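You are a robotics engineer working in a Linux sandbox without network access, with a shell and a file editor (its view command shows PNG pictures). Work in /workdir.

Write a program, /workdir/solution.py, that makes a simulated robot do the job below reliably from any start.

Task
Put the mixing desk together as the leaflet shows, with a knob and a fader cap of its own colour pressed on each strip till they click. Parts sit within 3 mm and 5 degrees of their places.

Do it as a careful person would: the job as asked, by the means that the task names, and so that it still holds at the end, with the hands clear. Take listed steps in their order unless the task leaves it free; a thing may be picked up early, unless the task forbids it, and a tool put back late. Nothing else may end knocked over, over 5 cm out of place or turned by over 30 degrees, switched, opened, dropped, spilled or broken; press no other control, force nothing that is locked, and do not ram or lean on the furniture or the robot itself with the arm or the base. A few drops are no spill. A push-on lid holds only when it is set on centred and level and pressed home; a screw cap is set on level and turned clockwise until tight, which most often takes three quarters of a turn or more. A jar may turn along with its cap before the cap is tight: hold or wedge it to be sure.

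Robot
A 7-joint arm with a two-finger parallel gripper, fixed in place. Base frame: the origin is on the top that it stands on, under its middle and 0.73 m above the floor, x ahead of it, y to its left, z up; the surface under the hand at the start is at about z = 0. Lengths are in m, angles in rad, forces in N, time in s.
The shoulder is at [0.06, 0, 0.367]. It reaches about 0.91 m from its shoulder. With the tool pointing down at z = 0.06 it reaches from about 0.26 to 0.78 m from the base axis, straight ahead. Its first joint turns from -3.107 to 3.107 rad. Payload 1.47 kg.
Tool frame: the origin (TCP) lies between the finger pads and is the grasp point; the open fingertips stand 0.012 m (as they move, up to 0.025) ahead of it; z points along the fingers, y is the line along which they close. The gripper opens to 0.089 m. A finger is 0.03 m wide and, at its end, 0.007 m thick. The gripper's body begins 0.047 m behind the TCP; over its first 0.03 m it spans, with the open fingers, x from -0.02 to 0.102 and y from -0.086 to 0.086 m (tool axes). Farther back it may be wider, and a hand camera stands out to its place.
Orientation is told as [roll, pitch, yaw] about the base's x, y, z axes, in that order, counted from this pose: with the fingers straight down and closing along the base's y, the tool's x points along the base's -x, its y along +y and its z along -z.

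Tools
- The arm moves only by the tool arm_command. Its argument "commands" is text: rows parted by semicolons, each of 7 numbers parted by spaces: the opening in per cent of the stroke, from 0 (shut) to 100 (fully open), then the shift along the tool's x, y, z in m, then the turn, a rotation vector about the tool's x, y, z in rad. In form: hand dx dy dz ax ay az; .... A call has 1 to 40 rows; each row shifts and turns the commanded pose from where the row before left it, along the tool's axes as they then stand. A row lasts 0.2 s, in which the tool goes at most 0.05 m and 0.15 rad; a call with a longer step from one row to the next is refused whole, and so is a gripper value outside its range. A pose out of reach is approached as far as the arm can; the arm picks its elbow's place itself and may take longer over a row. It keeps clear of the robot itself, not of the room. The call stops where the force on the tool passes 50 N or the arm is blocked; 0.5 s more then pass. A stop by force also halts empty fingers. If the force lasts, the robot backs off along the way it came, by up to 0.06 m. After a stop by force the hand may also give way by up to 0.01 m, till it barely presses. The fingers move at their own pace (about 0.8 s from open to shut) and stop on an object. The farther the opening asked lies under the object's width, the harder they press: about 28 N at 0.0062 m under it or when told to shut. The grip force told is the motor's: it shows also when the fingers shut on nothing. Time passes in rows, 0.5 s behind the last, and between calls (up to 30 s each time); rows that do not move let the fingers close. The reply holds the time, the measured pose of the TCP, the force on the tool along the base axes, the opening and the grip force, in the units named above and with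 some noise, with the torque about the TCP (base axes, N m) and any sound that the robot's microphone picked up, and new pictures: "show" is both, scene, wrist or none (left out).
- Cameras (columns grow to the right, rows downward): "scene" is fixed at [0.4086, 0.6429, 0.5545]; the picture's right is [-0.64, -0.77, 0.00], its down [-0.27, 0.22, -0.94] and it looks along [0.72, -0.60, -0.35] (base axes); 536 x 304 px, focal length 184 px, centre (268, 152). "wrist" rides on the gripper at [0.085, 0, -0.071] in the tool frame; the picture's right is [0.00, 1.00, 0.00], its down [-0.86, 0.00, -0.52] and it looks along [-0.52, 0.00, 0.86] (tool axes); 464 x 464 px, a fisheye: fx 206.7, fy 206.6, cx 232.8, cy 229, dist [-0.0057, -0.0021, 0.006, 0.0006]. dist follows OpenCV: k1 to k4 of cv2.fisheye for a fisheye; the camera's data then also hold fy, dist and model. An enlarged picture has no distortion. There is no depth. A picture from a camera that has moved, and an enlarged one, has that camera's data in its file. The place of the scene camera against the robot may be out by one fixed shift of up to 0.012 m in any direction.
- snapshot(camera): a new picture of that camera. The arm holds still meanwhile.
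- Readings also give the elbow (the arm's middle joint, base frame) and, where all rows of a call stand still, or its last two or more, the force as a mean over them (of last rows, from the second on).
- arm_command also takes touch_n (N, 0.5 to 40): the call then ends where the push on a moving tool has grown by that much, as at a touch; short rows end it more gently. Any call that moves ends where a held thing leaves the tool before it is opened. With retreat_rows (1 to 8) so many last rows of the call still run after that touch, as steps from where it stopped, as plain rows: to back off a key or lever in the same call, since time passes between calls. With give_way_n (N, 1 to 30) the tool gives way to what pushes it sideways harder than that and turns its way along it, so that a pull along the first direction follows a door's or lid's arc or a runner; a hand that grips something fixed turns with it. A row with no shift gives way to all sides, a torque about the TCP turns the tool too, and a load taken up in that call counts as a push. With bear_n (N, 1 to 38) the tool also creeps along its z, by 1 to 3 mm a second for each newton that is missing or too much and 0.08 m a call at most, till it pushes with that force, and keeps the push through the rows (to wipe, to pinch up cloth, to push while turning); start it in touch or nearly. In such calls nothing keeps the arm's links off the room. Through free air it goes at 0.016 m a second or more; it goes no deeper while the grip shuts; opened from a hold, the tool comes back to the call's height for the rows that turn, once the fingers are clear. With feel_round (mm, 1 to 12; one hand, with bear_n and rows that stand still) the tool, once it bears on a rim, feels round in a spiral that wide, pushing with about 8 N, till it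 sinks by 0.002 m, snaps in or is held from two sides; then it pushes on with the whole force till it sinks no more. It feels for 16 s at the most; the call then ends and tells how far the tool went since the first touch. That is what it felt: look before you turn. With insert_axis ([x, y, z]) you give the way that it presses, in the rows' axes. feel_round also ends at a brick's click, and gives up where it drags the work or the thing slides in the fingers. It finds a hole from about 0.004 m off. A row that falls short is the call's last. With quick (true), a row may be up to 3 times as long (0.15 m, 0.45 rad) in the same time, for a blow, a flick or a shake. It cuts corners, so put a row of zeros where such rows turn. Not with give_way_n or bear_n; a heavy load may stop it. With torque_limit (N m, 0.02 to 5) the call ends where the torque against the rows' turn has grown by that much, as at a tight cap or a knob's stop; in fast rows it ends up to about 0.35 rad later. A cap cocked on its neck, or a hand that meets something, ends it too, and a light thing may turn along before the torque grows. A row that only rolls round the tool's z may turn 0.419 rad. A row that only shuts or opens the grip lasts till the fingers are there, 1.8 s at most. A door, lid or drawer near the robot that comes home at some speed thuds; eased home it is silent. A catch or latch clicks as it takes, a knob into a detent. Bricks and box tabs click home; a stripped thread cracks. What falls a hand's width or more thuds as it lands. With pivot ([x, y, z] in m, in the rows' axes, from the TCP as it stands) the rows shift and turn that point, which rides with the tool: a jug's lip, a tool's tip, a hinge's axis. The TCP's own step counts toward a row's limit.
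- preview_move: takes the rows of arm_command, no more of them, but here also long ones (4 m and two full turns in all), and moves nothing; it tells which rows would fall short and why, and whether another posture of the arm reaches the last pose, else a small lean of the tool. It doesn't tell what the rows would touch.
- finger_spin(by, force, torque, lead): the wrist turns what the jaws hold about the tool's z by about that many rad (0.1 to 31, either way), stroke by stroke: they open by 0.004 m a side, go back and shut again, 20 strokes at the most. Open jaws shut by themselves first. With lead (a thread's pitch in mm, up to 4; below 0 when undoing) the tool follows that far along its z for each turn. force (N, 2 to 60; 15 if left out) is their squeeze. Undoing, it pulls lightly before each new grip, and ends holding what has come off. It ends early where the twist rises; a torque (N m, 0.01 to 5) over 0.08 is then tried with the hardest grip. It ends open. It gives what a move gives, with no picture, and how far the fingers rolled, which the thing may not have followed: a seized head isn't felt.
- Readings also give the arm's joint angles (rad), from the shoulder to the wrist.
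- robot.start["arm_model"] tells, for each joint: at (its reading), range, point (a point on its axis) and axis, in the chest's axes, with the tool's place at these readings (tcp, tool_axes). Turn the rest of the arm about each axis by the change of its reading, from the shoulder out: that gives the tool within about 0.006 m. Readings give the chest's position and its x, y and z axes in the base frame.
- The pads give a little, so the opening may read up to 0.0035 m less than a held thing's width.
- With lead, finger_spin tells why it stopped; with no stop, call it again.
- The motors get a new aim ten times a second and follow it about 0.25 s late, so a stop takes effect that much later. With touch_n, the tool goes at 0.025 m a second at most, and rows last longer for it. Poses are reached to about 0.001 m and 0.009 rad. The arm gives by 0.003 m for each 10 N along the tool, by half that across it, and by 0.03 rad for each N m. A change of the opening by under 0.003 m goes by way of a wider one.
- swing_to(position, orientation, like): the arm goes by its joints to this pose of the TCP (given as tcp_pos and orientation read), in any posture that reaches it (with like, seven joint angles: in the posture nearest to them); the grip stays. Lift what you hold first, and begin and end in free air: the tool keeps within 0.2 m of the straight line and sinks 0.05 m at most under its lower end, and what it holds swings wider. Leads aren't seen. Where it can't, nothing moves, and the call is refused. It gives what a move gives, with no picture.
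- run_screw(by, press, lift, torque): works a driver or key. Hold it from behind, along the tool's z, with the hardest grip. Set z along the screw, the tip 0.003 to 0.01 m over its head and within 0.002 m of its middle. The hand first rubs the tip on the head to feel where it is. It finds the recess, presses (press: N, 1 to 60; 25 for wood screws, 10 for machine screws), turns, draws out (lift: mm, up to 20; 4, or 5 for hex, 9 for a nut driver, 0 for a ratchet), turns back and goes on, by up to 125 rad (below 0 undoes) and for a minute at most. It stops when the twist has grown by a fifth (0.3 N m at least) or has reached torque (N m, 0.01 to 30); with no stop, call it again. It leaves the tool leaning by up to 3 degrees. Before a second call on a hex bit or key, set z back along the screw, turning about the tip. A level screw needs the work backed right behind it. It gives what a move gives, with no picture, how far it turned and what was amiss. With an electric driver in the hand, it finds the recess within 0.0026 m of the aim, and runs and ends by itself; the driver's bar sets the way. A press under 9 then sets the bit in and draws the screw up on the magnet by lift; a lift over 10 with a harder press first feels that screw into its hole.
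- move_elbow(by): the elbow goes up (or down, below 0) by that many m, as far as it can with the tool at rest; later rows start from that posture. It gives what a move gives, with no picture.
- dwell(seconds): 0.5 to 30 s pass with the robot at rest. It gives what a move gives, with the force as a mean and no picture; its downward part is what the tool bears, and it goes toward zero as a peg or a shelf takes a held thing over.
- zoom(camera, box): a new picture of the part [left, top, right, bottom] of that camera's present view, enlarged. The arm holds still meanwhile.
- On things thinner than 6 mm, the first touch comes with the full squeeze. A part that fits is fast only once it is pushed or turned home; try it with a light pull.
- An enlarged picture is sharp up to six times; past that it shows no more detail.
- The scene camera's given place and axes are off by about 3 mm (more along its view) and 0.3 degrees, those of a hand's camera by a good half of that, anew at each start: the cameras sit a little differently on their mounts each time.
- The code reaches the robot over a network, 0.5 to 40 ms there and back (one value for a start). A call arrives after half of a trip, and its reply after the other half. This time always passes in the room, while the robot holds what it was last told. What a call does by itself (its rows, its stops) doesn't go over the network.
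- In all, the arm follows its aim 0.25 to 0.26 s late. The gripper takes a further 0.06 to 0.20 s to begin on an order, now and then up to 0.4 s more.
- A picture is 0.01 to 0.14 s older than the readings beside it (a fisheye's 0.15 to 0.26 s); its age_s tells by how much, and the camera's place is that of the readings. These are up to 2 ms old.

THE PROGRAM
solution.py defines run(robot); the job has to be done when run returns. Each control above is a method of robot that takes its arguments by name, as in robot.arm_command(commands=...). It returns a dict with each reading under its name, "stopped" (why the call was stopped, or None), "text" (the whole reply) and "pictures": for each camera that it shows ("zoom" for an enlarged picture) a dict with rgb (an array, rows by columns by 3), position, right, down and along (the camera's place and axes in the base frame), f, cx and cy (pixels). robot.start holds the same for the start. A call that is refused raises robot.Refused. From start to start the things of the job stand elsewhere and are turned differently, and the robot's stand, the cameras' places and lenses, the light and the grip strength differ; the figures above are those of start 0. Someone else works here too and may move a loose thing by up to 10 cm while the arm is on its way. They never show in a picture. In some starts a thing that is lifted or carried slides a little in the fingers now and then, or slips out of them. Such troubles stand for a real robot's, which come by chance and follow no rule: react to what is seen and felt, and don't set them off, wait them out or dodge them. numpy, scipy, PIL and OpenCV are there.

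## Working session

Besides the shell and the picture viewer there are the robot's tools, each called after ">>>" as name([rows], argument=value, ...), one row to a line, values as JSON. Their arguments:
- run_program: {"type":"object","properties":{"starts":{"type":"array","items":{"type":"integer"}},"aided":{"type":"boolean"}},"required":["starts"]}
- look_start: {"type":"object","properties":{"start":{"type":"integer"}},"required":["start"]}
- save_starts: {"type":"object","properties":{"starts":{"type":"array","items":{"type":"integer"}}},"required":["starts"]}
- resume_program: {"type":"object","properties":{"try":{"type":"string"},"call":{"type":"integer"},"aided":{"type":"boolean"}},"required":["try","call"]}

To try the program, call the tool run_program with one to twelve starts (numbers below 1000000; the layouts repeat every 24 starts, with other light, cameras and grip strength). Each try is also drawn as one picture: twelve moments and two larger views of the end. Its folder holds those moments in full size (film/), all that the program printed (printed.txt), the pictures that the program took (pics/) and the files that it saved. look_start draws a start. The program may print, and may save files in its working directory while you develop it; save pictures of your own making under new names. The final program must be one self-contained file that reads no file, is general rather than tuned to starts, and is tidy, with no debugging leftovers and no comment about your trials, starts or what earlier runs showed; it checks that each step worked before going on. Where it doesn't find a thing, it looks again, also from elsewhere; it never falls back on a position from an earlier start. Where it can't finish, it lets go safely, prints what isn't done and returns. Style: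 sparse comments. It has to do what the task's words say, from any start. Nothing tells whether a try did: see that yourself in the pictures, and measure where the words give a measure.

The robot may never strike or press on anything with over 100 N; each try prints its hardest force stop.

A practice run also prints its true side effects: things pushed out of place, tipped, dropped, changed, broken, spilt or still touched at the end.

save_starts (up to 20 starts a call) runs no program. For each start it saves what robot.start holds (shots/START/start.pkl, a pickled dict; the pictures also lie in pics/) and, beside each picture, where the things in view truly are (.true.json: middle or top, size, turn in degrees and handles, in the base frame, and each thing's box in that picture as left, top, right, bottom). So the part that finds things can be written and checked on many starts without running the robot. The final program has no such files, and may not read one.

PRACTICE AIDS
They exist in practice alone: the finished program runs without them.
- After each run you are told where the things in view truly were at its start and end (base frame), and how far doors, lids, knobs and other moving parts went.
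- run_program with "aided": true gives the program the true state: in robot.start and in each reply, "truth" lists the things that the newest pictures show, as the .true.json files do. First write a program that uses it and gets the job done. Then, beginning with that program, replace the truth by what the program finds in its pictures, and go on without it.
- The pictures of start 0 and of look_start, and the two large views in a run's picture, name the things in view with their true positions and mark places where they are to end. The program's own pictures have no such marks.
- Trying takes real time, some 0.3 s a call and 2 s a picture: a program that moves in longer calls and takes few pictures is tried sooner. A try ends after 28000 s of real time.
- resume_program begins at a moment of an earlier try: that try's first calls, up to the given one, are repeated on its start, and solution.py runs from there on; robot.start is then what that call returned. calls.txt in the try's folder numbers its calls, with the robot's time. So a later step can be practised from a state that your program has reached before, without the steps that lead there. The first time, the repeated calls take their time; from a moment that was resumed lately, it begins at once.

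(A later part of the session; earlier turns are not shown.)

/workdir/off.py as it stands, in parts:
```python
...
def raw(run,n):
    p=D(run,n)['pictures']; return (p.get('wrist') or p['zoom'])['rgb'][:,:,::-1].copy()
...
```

View /workdir/start0/pics/000_scene.png

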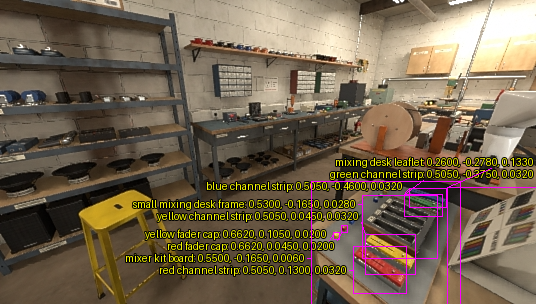

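```bash
cd /workdir; ls runs/012_start1 | head -80; sed -n 1,90p runs/012_start1/log.txt | cut -c1-220; python3 -c "
import pickle
d=pickle.load(open('runs/012_start1/r000.pkl','rb')); print(d.keys()); print(d['text'][:1500]); print(d['arm_model']); print(d['truth'][:3])"
```

```text
calls.txt
film
film.png
log.txt
pics
printed.txt
r000.pkl
r003.pkl
r005.pkl
r006.pkl
r008.pkl
r009.pkl
r011.pkl
r013.pkl
r014.pkl
r017.pkl
r026.pkl
r028.pkl
r038.pkl
r041.pkl
r043.pkl
r044.pkl
r047.pkl
r058.pkl
r064.pkl
r071.pkl
r074.pkl
r076.pkl
r077.pkl
r080.pkl
r087.pkl
r089.pkl
r098.pkl
r101.pkl
r103.pkl
r104.pkl
r107.pkl
r114.pkl
r117.pkl
r127.pkl
r130.pkl
r132.pkl
r133.pkl
r134.pkl
r135.pkl
r137.pkl
r139.pkl
r140.pkl
r141.pkl
r142.pkl
r144.pkl
r146.pkl
r147.pkl
r148.pkl
r149.pkl
r151.pkl
r153.pkl
r154.pkl
r155.pkl
r156.pkl
r158.pkl
r160.pkl
r161.pkl
r162.pkl
r163.pkl
r165.pkl
r167.pkl
r168.pkl
r169.pkl
r170.pkl
r172.pkl
r174.pkl
r175.pkl
r176.pkl
r179.pkl
r186.pkl
r191.pkl
r197.pkl
r200.pkl
r202.pkl
   #1 arm_command [446.  122.1 359.1] [0. 0. 0.] F [-0.2, -0.2, 0.4] T [-0.01, -0.01, 0.02] op 0.0888   
   #2 swing_to [542.9  87.9 359.6] [ -0.11   0.   179.68] F [-0.3, 0.0, 0.0] T [0.01, 0.03, 0.01] op 0.0888 {'position': [np.float64(0.5429459176914965), np.float64(0.0878050708224691), 0.36], 'orientation': [0, 0, 3.141
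   #3 snapshot {'camera': 'wrist'}
   #4 arm_command [ 549.4 -163.2  299.2] [  0.     0.   179.91] F [0.3, -0.5, -0.6] T [-0.04, 0.02, -0.03] op 0.0888   
   #5 snapshot {'camera': 'wrist'}
   #6 zoom {'camera': 'wrist', 'box': [133, 80, 331, 278]}
frame [ 530.48 -163.02   42.12    0.01    0.03    0.1 ] 1.0
   #7 arm_command [ 531.7 -163.   301.6] [  0.     0.   179.91] F [0.3, -0.4, -0.2] T [-0.02, 0.01, 0.01] op 0.0888   
   #8 snapshot {'camera': 'wrist'}
   #9 zoom {'camera': 'wrist', 'box': [188, 248, 307, 367]}
leaflet [['yellow', 'red', 'blue', 'green'], ['yellow', 'red', 'blue', 'green'], ['yellow', 'red', 'blue', 'green'], ['yellow', 'red', 'blue', 'green'], ['yellow', 'red', 'blue', 'green'], ['yellow', 'red', 'blue', 'gree
===== yellow strip
   #10 arm_command [ 549.9 -222.9  299.2] [   0.11    0.11 -179.91] F [-0.3, -0.3, 0.6] T [0.01, 0.02, -0.01] op 0.0888   
   #11 snapshot {'camera': 'wrist'}
   #12 arm_command [ 549.3 -102.8  302.5] [   0.11   -0.23 -179.91] F [-0.8, 0.2, 0.5] T [0.04, 0.01, -0.01] op 0.0888   
   #13 snapshot {'camera': 'wrist'}
   #14 zoom {'camera': 'wrist', 'box': [103, 144, 195, 235]}
cand [505.22  46.73  44.02  -0.     0.01   0.13] 0.8154761904761905
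   #15 arm_command [504.4  45.6 136.1] [  -0.11    0.   -179.51] F [0.4, -0.4, -0.1] T [-0.02, -0.03, -0.04] op 0.0641   
   #16 arm_command [507.8  48.7 102.5] [ -0.23   0.11 180.02] F [0.3, -0.8, 0.1] T [0.0, 0.02, 0.01] op 0.0641   
   #17 zoom {'camera': 'wrist', 'box': [143, 125, 326, 308]}
close [505.43  46.25  44.16   0.     0.03   0.1 ] 0.9047619047619048 ([0.505, 0.045, 0.032], 90.0, 0)
   #18 arm_command [505.5  46.2  73.8] [  0.29   0.   180.02] F [-0.6, 0.4, -0.3] T [-0.03, 0.01, 0.02] op 0.0641   
   #19 arm_command [505.1  44.8  57.4] [  -0.17    0.   -179.91] F [0.5, -0.3, 0.7] T [0.04, 0.03, 0.03] op 0.0641 {'touch_n': 5}  
   #20 arm_command [505.3  47.   55.6] [   0.29   -0.11 -179.91] F [-0.4, -0.4, -0.7] T [0.03, 0.01, 0.01] op 0.0641   
   #21 arm_command [505.2  45.6  56.7] [  -0.23    0.   -180.02] F [-0.9, 0.8, 0.7] T [-0.02, 0.03, -0.02] op 0.0641   
   #22 arm_command [505.4  46.6  56.9] [ -0.17   0.   179.91] F [0.1, -0.3, 0.6] T [0.01, -0.08, -0.03] op 0.0439   
   #23 arm_command [506.   46.5 131.6] [ -0.11   0.   179.91] F [-1.3, -0.1, -1.3] T [0.01, -0.03, -0.03] op 0.0439   
   #24 arm_command [ 531.8 -261.9  126.9] [  -0.17    0.11 -180.02] F [-0.9, -0.6, -1.1] T [-0.02, 0.02, 0.0] op 0.0439   
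   #25 arm_command [ 530.  -262.6   98.5] [ -0.11   0.   179.91] F [0.6, -0.4, -1.3] T [-0.02, -0.02, 0.01] op 0.0439   
   #26 zoom {'camera': 'wrist', 'box': [113, 104, 348, 339]}
aim [  0.16   1.09 -12.25  -0.09   0.3    0.1 ] 0.88 [ 530.42 -163.77   42.34    0.01    0.05    0.05] 0.95 ([0.53, -0.263, 0.074], 90.0, 0)
   #27 arm_command [ 530.3 -263.8   90.9] [ -0.11   0.   179.91] F [0.3, 0.6, -1.6] T [-0.01, 0.02, 0.01] op 0.0439   
   #28 zoom {'camera': 'wrist', 'box': [110, 104, 346, 340]}
aim [ -0.22   1.42 -11.99  -0.01   0.2    0.05] 0.9 [ 530.03 -163.71   42.33    0.      0.05    0.14] 0.9 ([0.53, -0.264, 0.066], 90.0, 0)
   #29 arm_command [ 530.1 -263.8   90.4] [  -0.11    0.52 -179.62] F [-0.4, 1.1, -1.5] T [-0.01, -0.02, 0.02] op 0.0439   
   #30 arm_command [ 530.4 -264.6   89.9] [ -0.17   0.   179.91] F [1.2, -1.0, -1.3] T [-0.01, 0.02, -0.03] op 0.0439   
   #31 arm_command [ 530.8 -263.3   90.4] [ -0.11   0.   179.91] F [0.3, 0.1, -1.1] T [0.01, -0.03, 0.03] op 0.0439   
   #32 arm_command [ 530.2 -264.    89.9] [   0.4    -0.11 -179.56] F [0.3, 0.1, -1.6] T [-0.02, 0.0, 0.05] op 0.0439   
   #33 arm_command [ 530.4 -264.1   90.9] [ -0.11   0.52 179.91] F [0.1, -0.3, -1.3] T [-0.01, 0.01, -0.03] op 0.0439   
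   #34 arm_command [ 530.5 -264.2   82.5] [  -0.11    0.11 -179.74] F [0.1, 0.7, -2.0] T [-0.01, 0.01, 0.0] op 0.0439 {'touch_n': 4}  
   #35 arm_command [ 530.8 -264.4   68.8] [  -0.11    0.23 -179.79] F [-0.8, 0.3, -0.4] T [-0.01, -0.05, -0.02] op 0.0439 {'touch_n': 6} stopped in row 10: the force on the tool changed by as much as was asked; the comma
pressed [ 0.32  0.27 -0.48]   
   #36 arm_command [ 530.7 -264.4   68.8] [  -0.11    0.23 -179.79] F [0.5, -0.4, 0.5] T [0.02, 0.02, 0.04] op 0.0544   
   #37 arm_command [ 530.7 -263.3  113.8] [  -0.11    0.23 -179.79] F [-0.4, -0.4, -0.2] T [-0.02, -0.02, -0.02] op 0.0544   
   #38 zoom {'camera': 'wrist', 'box': [138, 122, 324, 307]}
placed [ 530.98 -262.88   56.39    0.      0.06    0.24] 0.9285714285714286 [ 0.69 -0.17  0.06  0.    0.01  0.1 ]      ([0.53, -0.264, 0.044], 90.0, 0)
===== red strip
   #39 arm_command [ 532.3 -263.6  299.6] [  -0.11    0.23 -179.79] F [-0.9, 0.9, 0.1] T [0.03, -0.03, 0.01] op 0.0544   
   #40 arm_command [ 548.9 -222.8  299.6] [   0.29    0.11 -180.02] F [-0.1, -0.7, 0.3] T [0.01, 0.01, 0.03] op 0.0544   
   #41 snapshot {'camera': 'wrist'}
   #42 arm_command [ 552.2 -102.3  299.3] [  -0.11   -0.29 -179.97] F [-1.0, 0.5, -0.4] T [0.01, 0.0, -0.01] op 0.0544   
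   #43 snapshot {'camera': 'wrist'}
   #44 zoom {'camera': 'wrist', 'box': [70, 151, 156, 237]}
cand [505.19 132.64  44.01  -0.     0.     0.05] 0.8035714285714286
   #45 arm_command [506.3 133.5 138.2] [  0.17  -0.11 179.91] F [0.2, 0.2, 0.0] T [-0.05, 0.03, -0.03] op 0.0634   
   #46 arm_command [505.1 132.7 101.3] [ -0.29   0.23 180.02] F [-0.3, 0.6, 0.1] T [-0.02, 0.0, -0.02] op 0.0634   
   #47 zoom {'camera': 'wrist', 'box': [139, 121, 325, 307]}
close [505.5  131.27  44.19   0.     0.03   0.06] 0.9464285714285714 ([0.505, 0.13, 0.032], 90.0, 0)
   #48 arm_command [504.7 130.9  73.5] [  0.17   0.11 180.02] F [-0.7, 0.0, -0.7] T [0.0, 0.02, 0.0] op 0.0634   
   #49 arm_command [504.3 130.5  58.6] [  0.17   0.11 180.02] F [-0.2, 0.7, 0.2] T [-0.01, 0.01, 0.01] op 0.0634 {'touch_n': 5}  
   #50 arm_command [505.5 132.   55.8] [ -0.29  -0.06 179.97] F [-0.1, -0.4, -0.3] T [0.0, 0.02, 0.03] op 0.0634   
   #51 arm_command [505.5 130.8  55.6] [   0.23   -0.17 -179.51] F [-0.1, -0.4, -0.8] T [-0.04, -0.01, 0.01] op 0.0634   
   #52 arm_command [505.5 132.1  56.7] [ -0.29  -0.11 180.02] F [-0.4, 0.2, -0.2] T [0.03, -0.02, -0.04] op 0.0634   
   #53 arm_command [505.7 130.9  56.6] [  0.23  -0.17 180.02] F [-0.9, -0.1, 0.3] T [-0.01, 0.03, -0.01] op 0.0634   
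   #54 arm_command [505.7 130.6  56.7] [  0.23  -0.17 179.91] F [1.1, 0.3, 0.3] T [0.01, 0.03, -0.01] op 0.0442   
   #55 arm_command [504.2 131.6 128.7] [  0.11   0.06 179.91] F [-0.3, 0.6, -2.5] T [-0.01, 0.02, 0.0] op 0.0442   
   #56 arm_command [ 533.2 -197.9  131.3] [  0.29   0.   179.91] F [-0.7, -1.1, -1.6] T [0.03, -0.01, -0.01] op 0.0442   
   #57 arm_command [ 529.8 -195.6   97.9] [  0.4   -0.4  179.79] F [-0.2, 0.1, -1.1] T [-0.03, 0.0, -0.03] op 0.0442   
   #58 zoom {'camera': 'wrist', 'box': [113, 103, 348, 339]}
aim [ -0.34   1.23 -12.09   0.32   0.05   0.16] 0.94 [ 530.48 -163.62   42.34    0.07    0.05    0.09] 0.96 ([0.529, -0.196, 0.073], 90.0, 0)
   #59 arm_command [ 529.9 -197.4   90.1] [   0.      0.23 -179.74] F [0.2, 0.6, -1.4] T [-0.02, 0.04, -0.02] op 0.0442   
   #60 arm_command [ 531.2 -197.5   90.3] [  0.4   -0.4  179.79] F [0.1, 0.3, -1.9] T [-0.01, -0.03, -0.03] op 0.0442   
   #61 arm_command [ 530.9 -198.4   90.4] [  0.     0.23 179.79] F [0.3, 0.3, -2.1] T [0.01, 0.04, 0.0] op 0.0442   
   #62 arm_command [ 531.  -197.3   90.1] [  0.52   0.11 179.79] F [0.1, 0.3, -1.6] T [0.03, 0.04, -0.02] op 0.0442   
   #63 arm_command [ 530.7 -198.4   90.3] [   0.4    -0.4  -179.68] F [0.4, -0.2, -1.7] T [0.04, -0.02, -0.01] op 0.0442   
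   #64 zoom {'camera': 'wrist', 'box': [110, 105, 345, 340]}
aim [ -0.34   1.3  -12.34   0.35  -0.14   0.11] 0.95 [ 530.39 -163.53   42.39    0.05    0.05    0.11] 0.94 ([0.53, -0.198, 0.065], 90.0, 0)
   #65 arm_command [ 530.8 -197.8   90.8] [ -0.06   0.11 179.79] F [0.3, -0.3, -1.4] T [-0.01, 0.0, 0.03] op 0.0442   
   #66 arm_command [ 530.8 -197.8   91.2] [  0.4   -0.4  179.74] F [-0.2, 0.1, -1.7] T [0.0, 0.0, -0.01] op 0.0442   
   #67 arm_command [ 530.5 -197.8   83.8] [   0.4    -0.4  -179.68] F [1.3, -0.2, -1.4] T [0.0, 0.0, -0.01] op 0.0442 {'touch_n': 4}  
   #68 arm_command [ 531.1 -197.5   68.9] [   0.4    -0.11 -179.68] F [0.5, -0.8, 0.6] T [0.05, 0.1, 0.02] op 0.0442 {'touch_n': 6} stopped in row 11: the force on the tool changed by as much as was asked; the commanded 
pressed [ 0.24 -0.28 -0.2 ]   
   #69 arm_command [ 530.4 -197.5   68.9] [  0.4   -0.11 179.79] F [0.0, -0.1, 0.3] T [0.03, -0.02, -0.01] op 0.0542   
   #70 arm_command [ 530.1 -198.6  113.6] [   0.      0.11 -179.74] F [-0.8, -0.2, -0.1] T [0.03, 0.0, -0.01] op 0.0542   
   #71 zoom {'camera': 'wrist', 'box': [135, 121, 322, 307]}
placed [ 530.75 -196.31   56.45    0.06    0.06    0.38] 0.9583333333333334 [0.28 0.24 0.09 0.   0.02 0.27]      ([0.53, -0.198, 0.044], 90.0, 0)
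===== blue strip
   #72 arm_command [ 532.4 -197.3  299.6] [   0.      0.11 -179.74] F [0.9, 0.2, -0.4] T [0.01, -0.01, -0.04] op 0.0542   
   #73 arm_command [ 551.3 -222.4  300.5] [   0.      0.   -179.74] F [0.3, -0.1, -0.2] T [-0.02, 0.0, -0.01] op 0.0542   
dict_keys(['stopped', 'text', 'time', 'tcp_pos', 'orientation', 'ft_force', 'ft_torque', 'opening', 'gripper_force', 'joint angles', 'elbow', 'chest position', 'chest axes', 'truth', 'pictures', 'arm_model'])
time: 0.0
tcp_pos: [0.4465, 0.1221, 0.3296]
orientation: [0.0, 0.0, 0.0]
ft_force: [-0.3, -0.1, -0.2]
ft_torque: [-0.04, 0.01, 0.0]
opening: 0.0888
gripper_force: 0.1
joint angles: [1.649, -0.62, -1.14, 2.225, -0.586, 1.264, -2.349]
elbow: [0.1192, -0.1464, 0.6183]
chest position: [-0.0001, -0.0, 0.3669]
chest axes: [[1.0, 0.0, 0.0], [0.0, 1.0, 0.0], [0.0, 0.0, 1.0]]
{'at': [1.64934, -0.62012, -1.139, 2.2246, -0.58678, 1.26414, -2.34939], 'range': [[-3.05433, 3.05433], [-2.02458, 2.05949], [-3.05433, 3.05433], [-0.05236, 3.15905], [-3.05433, 3.05433], [-1.65806, 3.10669], [-3.05433, 3.05433]], 'point': [[0.06, 0.0, 0.0], [0.06, 0.0, 0.0], [0.0734, -0.1697, 0.2385], [0.1195, -0.1482, 0.2513], [0.3931, 0.0679, 0.2094], [0.3931, 0.0679, 0.2094], [0.4465, 0.122, 0.1124]], 'axis': [[0.0, 0.0, 1.0], [-0.9969, -0.0785, 0.0], [0.0456, -0.5793, 0.8139], [-0.4753, 0.704, 0.5277], [0.6697, 0.6785, -0.3019], [-0.7117, 0.7025, -0.0001], [0.0, -0.0001, -1.0]], 'slides': [False, False, False, False, False, False, False], 'tcp': [0.4465, 0.122, -0.0374], 'tool_axes': [[-1.0, 0.0004, 0.0], [0.0004, 1.0, -0.0001], [0.0, -0.0001, -1.0]]}
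[{'name': 'blue channel strip', 'centre': [0.505, -0.46, 0.032], 'size': [0.044, 0.132, 0.042], 'yaw': 90.0, 'tilt': 0, 'foot_top_z': [0.011, 0.053]}, {'name': 'green channel strip', 'centre': [0.505, -0.375, 0.032], 'size': [0.044, 0.132, 0.042], 'yaw': 90.0, 'tilt': 0, 'foot_top_z': [0.011, 0.053]}, {'name': 'yellow channel strip', 'centre': [0.505, 0.045, 0.032], 'size': [0.044, 0.132, 0.042], 'yaw': 90.0, 'tilt': 0, 'foot_top_z': [0.011, 0.053]}]
```

```bash
cd /workdir; python3 -c "
from off import *
ims=[raw('012_start1',n) for n in (5,11,17,28,38)]
import glob
print(sorted(os.path.basename(f) for f in glob.glob('runs/012_start1/r*.pkl'))[-30:])
ims=[cv2.resize(i,(400,400)) for i in ims]
fs=sorted(glob.glob('runs/012_start1/r*.pkl'))
ims.append(cv2.resize(raw('012_start1',int(fs[-1][-7:-4])),(400,400)))
cv2.imwrite('v/a.png',np.vstack([np.hstack(ims[:3]),np.hstack(ims[3:])]))
"; cat mont.py; grep -n "snap\|click" runs/012_start1/log.txt | grep -v snapshot | head -5 | cut -c1-400
```

```text
['r238.pkl', 'r239.pkl', 'r240.pkl', 'r243.pkl', 'r252.pkl', 'r257.pkl', 'r267.pkl', 'r270.pkl', 'r272.pkl', 'r273.pkl', 'r274.pkl', 'r277.pkl', 'r284.pkl', 'r287.pkl', 'r297.pkl', 'r300.pkl', 'r302.pkl', 'r303.pkl', 'r306.pkl', 'r313.pkl', 'r317.pkl', 'r326.pkl', 'r329.pkl', 'r331.pkl', 'r332.pkl', 'r335.pkl', 'r346.pkl', 'r352.pkl', 'r361.pkl', 'r364.pkl']
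import sys, cv2, numpy as np
def mont(files, out, cols=3, labels=None, scale=1.0):
    ims=[cv2.imread(f) if isinstance(f,str) else f for f in files]
    if scale!=1: ims=[cv2.resize(i,None,fx=scale,fy=scale,interpolation=cv2.INTER_AREA if scale<1 else cv2.INTER_CUBIC) for i in ims]
    h=max(i.shape[0] for i in ims); w=max(i.shape[1] for i in ims)
    rows=(len(ims)+cols-1)//cols
    M=np.zeros((rows*h,cols*w,3),np.uint8)
    for k,i in enumerate(ims):
        r,c=divmod(k,cols); M[r*h:r*h+i.shape[0],c*w:c*w+i.shape[1]]=i
        if labels: cv2.putText(M,str(labels[k]),(c*w+4,r*h+18),0,0.6,(0,255,255),2)
    cv2.imwrite(out,M)
if __name__=='__main__':
    mont(sys.argv[3:],sys.argv[1],int(sys.argv[2]),[f.split('/')[-1][:-4] for f in sys.argv[3:]])
250:   #194 arm_command [ 492.8 -132.4   86.7] [   0.29    0.8  -179.74] F [-1.0, 0.6, 0.3] T [0.03, -0.01, -0.02] op 0.0222 {'touch_n': 10} stopped in row 6: the force on the tool changed by as much as was asked; the commanded pose now lies on the row's line, as far along as the tool got snap
251:pressed [-0.72  0.02  0.2 ]   snap
255:placed [ 493.   -131.63   75.02    0.04    0.05    1.51] 1.0 [-0.25  0.02 -0.01  0.    0.01  1.31]   snap   ([0.493, -0.133, 0.065], 90.0, 0)
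294:   #230 arm_command [492.2 -65.2  86.9] [  0.92   1.2  179.91] F [0.0, -0.5, 0.8] T [0.02, -0.01, -0.01] op 0.022 {'touch_n': 10} stopped in row 7: the force on the tool changed by as much as was asked; the commanded pose now lies on the row's line, as far along as the tool got snap
295:pressed [-0.41 -0.09  0.57]   snap
```

View /workdir/v/a.png

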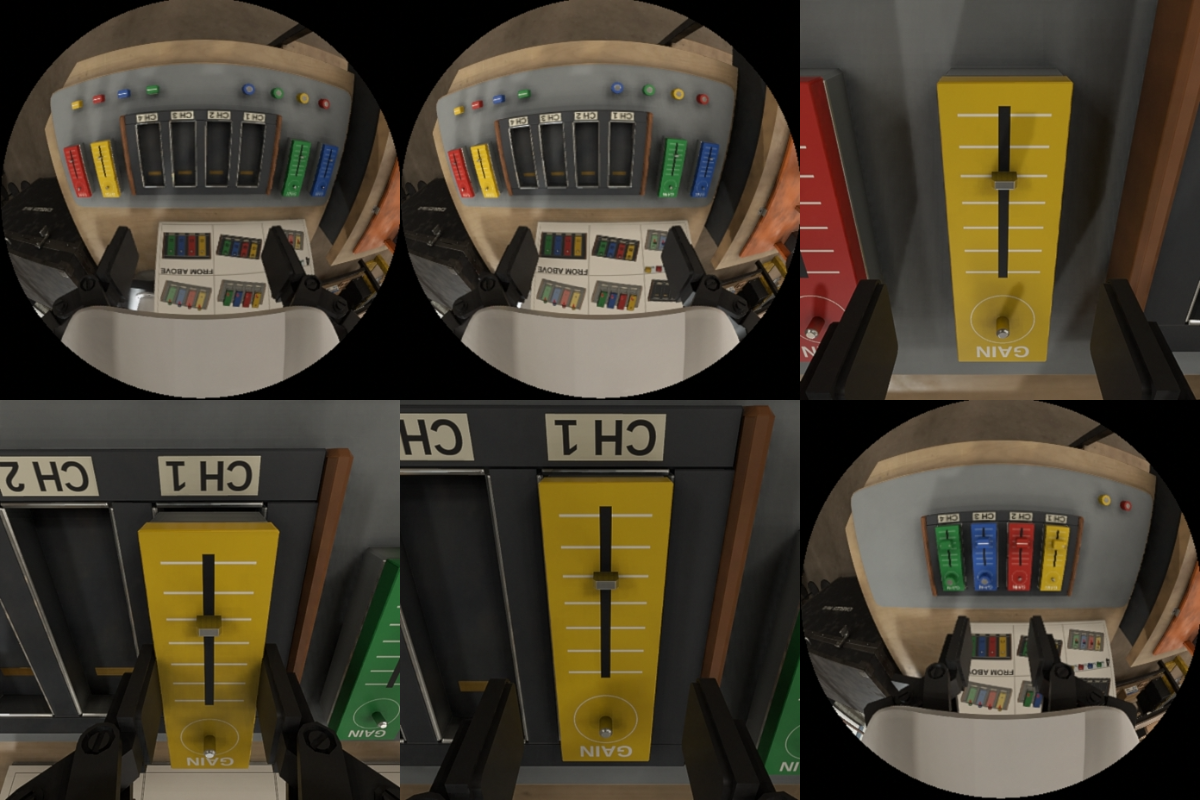

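```bash
cd /workdir; cat t5.py | head -50; ls -la t*.py; cat lst2.py; python3 lst2.py 2>/dev/null | head -30
```

```text
from off import *
import re
def gains(r,F):
    v=V(r,6); uv=v.project(apply(F,[(0.11,y,-.031) for y in np.arange(-.3,.3,.01)])).astype(int); g=np.median(v.picture['rgb'][uv[:,1],uv[:,0]],0)+1.; return g.mean()/g
for s,F in ((2,flat((.53,-.165,.042))),(3,flat((.58,-.215,.042))),(9,flat((.53,-.165,.042)))):
    r=f'013_start{s}'
    ns=[int(m) for m in re.findall(r'#(\d+) snapshot',open(f'runs/{r}/log.txt').read())][:5]
    v=V(r,ns[1]); uv=v.project(apply(F,[(0.11,y,-.031) for y in np.arange(-.3,.3,.01)])).astype(int); g=np.median(v.picture['rgb'][uv[:,1],uv[:,0]],0)+1.; g=g.mean()/g
    A,B=V(r,ns[3],g=g),V(r,ns[4],g=g); print(s)
    for c in COLOURS:
        out=[]
        for a,b in product(A.blobs(c),B.blobs(c)):
            zs=np.arange(0,.12,.002); d=[gap(A.footprint(a,z)[0],B.footprint(b,z)[0]) for z in zs]; z=zs[np.argmin(d)]
            if min(d)<6*MM:
                T,size=B.footprint(b,z); out.append('(%d %d z%d d%.0f %dx%d)'%(*((T[:2,3]-F[:2,3])*1e3),z*1e3,min(d)*1e3,*(size*1e3)))
        print('  ',c,*out)
    if s==9:
        im=pic(B); 
        for c in COLOURS:
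            for b in B.blobs(c): im[b[:,1].astype(int),b[:,0].astype(int)]=(255,255,255)
        cv2.imwrite('v/a.png',cv2.resize(im[60:300,40:440],None,fx=3,fy=3,interpolation=cv2.INTER_NEAREST))
-rw-r--r-- 1 agent agent 2873 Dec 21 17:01 t1.py
-rw-r--r-- 1 agent agent  978 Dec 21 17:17 t2.py
-rw-r--r-- 1 agent agent  285 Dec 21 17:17 t3.py
-rw-r--r-- 1 agent agent 1129 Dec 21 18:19 t4.py
-rw-r--r-- 1 agent agent 1292 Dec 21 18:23 t5.py
import pickle, json, numpy as np, glob
for s in list(range(17))+list(range(18,24)):
    d=pickle.load(open(f'shots/{s}/start.pkl','rb'))
    th={}
    for f in glob.glob(f'shots/{s}/pics/*.true.json'):
        for t in json.load(open(f))['things']: th[t['name']]=t
    fr=th.get('small mixing desk frame',{}); lf=th.get('mixing desk leaflet',{})
    print(s,np.round(d['tcp_pos'],2),d['orientation'],np.round(d['joint angles'],1),fr.get('centre'),lf.get('centre'),lf.get('yaw'),[k for k in th if not any(w in k for w in('strip','knob','cap','leaflet','frame','board'))])
print(d.keys()); print([(j['range']) for j in d['arm_model']['joints']] if 'joints' in d['arm_model'] else d['arm_model'])
print({k:v for k,v in d['pictures']['wrist'].items() if k!='rgb'})
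0 [ 0.37 -0.3   0.26] [0.0, 0.0, 0.0] [-0.8 -0.1  0.1  2.3  0.   0.9  2.4] [0.53, -0.165, 0.028] [0.26, -0.278, 0.133] 87.0 []
1 [0.45 0.12 0.33] [0.0, 0.0, 0.0] [ 1.6 -0.6 -1.1  2.2 -0.6  1.3 -2.3] [0.53, -0.165, 0.028] None None []
2 [ 0.34 -0.12  0.33] [0.0, 0.0, 0.0] [-0.7 -0.6  0.3  2.5  0.2  1.2  2.6] [0.53, -0.165, 0.028] [0.325, -0.118, 0.14] 88.0 []
3 [ 0.5  -0.2   0.27] [0.0, 0.0, 0.0] [-0.3  0.1 -0.1  2.1  0.   0.9  2.7] [0.58, -0.215, 0.028] [0.272, -0.286, 0.133] 99.0 []
4 [ 0.44 -0.28  0.34] [0.0, 0.0, 0.0] [-0.7 -0.   0.   2.   0.   1.1  2.5] [0.58, -0.215, 0.028] [0.285, -0.273, 0.133] 98.0 []
5 [ 0.44 -0.14  0.31] [0.0, -0.002, 0.002] [-1.9 -0.9  1.2  2.2  0.9  1.4  2.1] [0.53, -0.165, 0.028] [0.243, -0.252, 0.133] 91.0 []
6 [0.15 0.34 0.31] [0.0, 0.0, 0.0] [ 1.2 -0.4  0.1  2.5  0.   1.1 -1.9] [0.48, 0.285, 0.028] [0.19, 0.383, 0.133] 97.0 []
7 [ 0.4  -0.23  0.35] [0.0, 0.0, 0.0] [-0.7 -0.2  0.1  2.2  0.   1.2  2.5] [0.53, -0.165, 0.028] [0.567, -0.099, 0.069] 156.0 []
8 [0.44 0.27 0.26] [0.0, 0.0, 0.0] [ 0.4  0.1  0.2  2.2 -0.   0.9 -2.5] None None None ['flight case left latch']
9 [ 0.21 -0.3   0.31] [0.0, 0.0, 0.0] [-1.2 -0.4  0.1  2.5  0.   1.1  2. ] [0.53, -0.165, 0.028] [0.281, -0.105, 0.133] 92.0 []
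10 [0.37 0.13 0.3 ] [0.0, 0.0, 0.0] [ 1.2 -0.6 -0.7  2.5 -0.4  1.1 -2.4] None None None []
11 [ 0.18 -0.35  0.32] [0.0, 0.0, 0.0] [-1.3 -0.3  0.1  2.4  0.   1.1  1.9] None [0.284, -0.276, 0.133] 100.0 []
12 [ 0.38 -0.29  0.35] [0.0, 0.0, 0.0] [-0.8 -0.1  0.1  2.1  0.   1.2  2.4] [0.58, -0.215, 0.028] [0.309, -0.175, 0.133] 82.0 []
13 [ 0.43 -0.16  0.35] [0.0, 0.0, 0.0] [-0.7 -0.2  0.3  2.2  0.1  1.1  2.7] [0.53, -0.165, 0.028] [0.233, -0.252, 0.133] 89.0 []
14 [ 0.42 -0.27  0.31] [0.0, 0.0, 0.0] [-0.7 -0.   0.   2.1  0.   1.   2.5] [0.53, -0.165, 0.028] [0.238, -0.246, 0.133] 84.0 []
15 [ 0.28 -0.3   0.32] [0.0, 0.0, 0.0] [-1.1 -0.3  0.1  2.4  0.   1.1  2.2] [0.53, -0.165, 0.028] [0.275, -0.285, 0.133] 93.0 []
16 [0.46 0.06 0.33] [0.0, 0.0, 0.0] [ 1.6 -0.7 -1.2  2.2 -0.7  1.3 -2.4] [0.53, -0.165, 0.028] None None []
18 [ 0.29 -0.21  0.31] [0.0, 0.0, 0.0] [-0.8 -0.5  0.1  2.6  0.1  1.1  2.4] [0.58, -0.215, 0.028] [0.291, -0.231, 0.133] 99.0 []
19 [ 0.35 -0.32  0.29] [0.0, 0.0, 0.0] [-0.9 -0.1  0.   2.3  0.   1.   2.3] [0.58, -0.215, 0.028] [0.279, -0.3, 0.133] 79.0 []
20 [ 0.51 -0.17  0.26] [0.0, 0.0, 0.0] [-0.   0.1 -0.3  2.1  0.   0.9  2.8] [0.53, -0.165, 0.028] [0.263, -0.271, 0.133] 92.0 []
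21 [ 0.34 -0.31  0.3 ] [0.0, 0.0, 0.0] [-0.9 -0.1  0.1  2.3  0.   1.   2.3] [0.58, -0.215, 0.028] [0.281, -0.271, 0.133] 80.0 []
22 [ 0.39 -0.31  0.36] [0.0, 0.0, 0.0] [-0.8 -0.1  0.1  2.   0.   1.2  2.4] [0.53, -0.165, 0.028] [0.236, -0.268, 0.133] 96.0 []
23 [ 0.4  -0.21  0.26] [0.0, 0.0, 0.0] [-0.8 -0.1  0.3  2.4  0.   0.9  2.6] [0.53, -0.165, 0.028] [0.24, -0.279, 0.133] 87.0 []
dict_keys(['stopped', 'text', 'time', 'tcp_pos', 'orientation', 'ft_force', 'ft_torque', 'opening', 'gripper_force', 'joint angles', 'elbow', 'chest position', 'chest axes', 'pictures', 'arm_model'])
{'at': [-0.82851, -0.13701, 0.27122, 2.38726, 0.04747, 0.88698, 2.55202], 'range': [[-3.05433, 3.05433], [-2.02458, 2.05949], [-3.05433, 3.05433], [-0.05236, 3.15905], [-3.05433, 3.05433], [-1.65806, 3.10669], [-3.05433, 3.05433]], 'point': [[0.06, 0.0, 0.0], [0.06, 0.0, 0.0], [0.033, 0.0295, 0.2903], [0.0772, 0.0021, 0.2972], [0.3406, -0.1697, 0.1408], [0.3406, -0.1697, 0.1408], [0.4037, -0.2119, 0.0438]], 'axis': [[0.0, 0.0, 1.0], [0.7369, 0.676, 0.0], [-0.0923, 0.1006, 0.9906], [0.5306, 0.8469, -0.0366], [0.6443, -0.4309, -0.6318], [0.5561, 0.8311, 0.0002], [0.0001, 0.0001, -1.0]], 'slides': [False, False, False, False, False, False, False], 'tcp': [0.4037, -0.2119, -0.106], 'tool_axes': [[-1.0, 0.0001, -0.0001], [0.0001, 1.0, 0.0001], [0.0001, 0.0001, -1.0]]}
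{'position': array([ 0.3189, -0.2123,  0.3318]), 'right': array([-1.e-04,  1.e+00,  3.e-04]), 'down': array([ 8.570e-01, -1.000e-04,  5.154e-01]), 'along': array([ 5.154e-01,  4.000e-04, -8.570e-01]), 'f': 206.7, 'cx': 232.8, 'cy': 229.0, 'fy': 206.6, 'dist': array([-0.0057, -0.0021,  0.006 ,  0.0006]), 'model': 'fisheye', 'age_s': 0.211}
```

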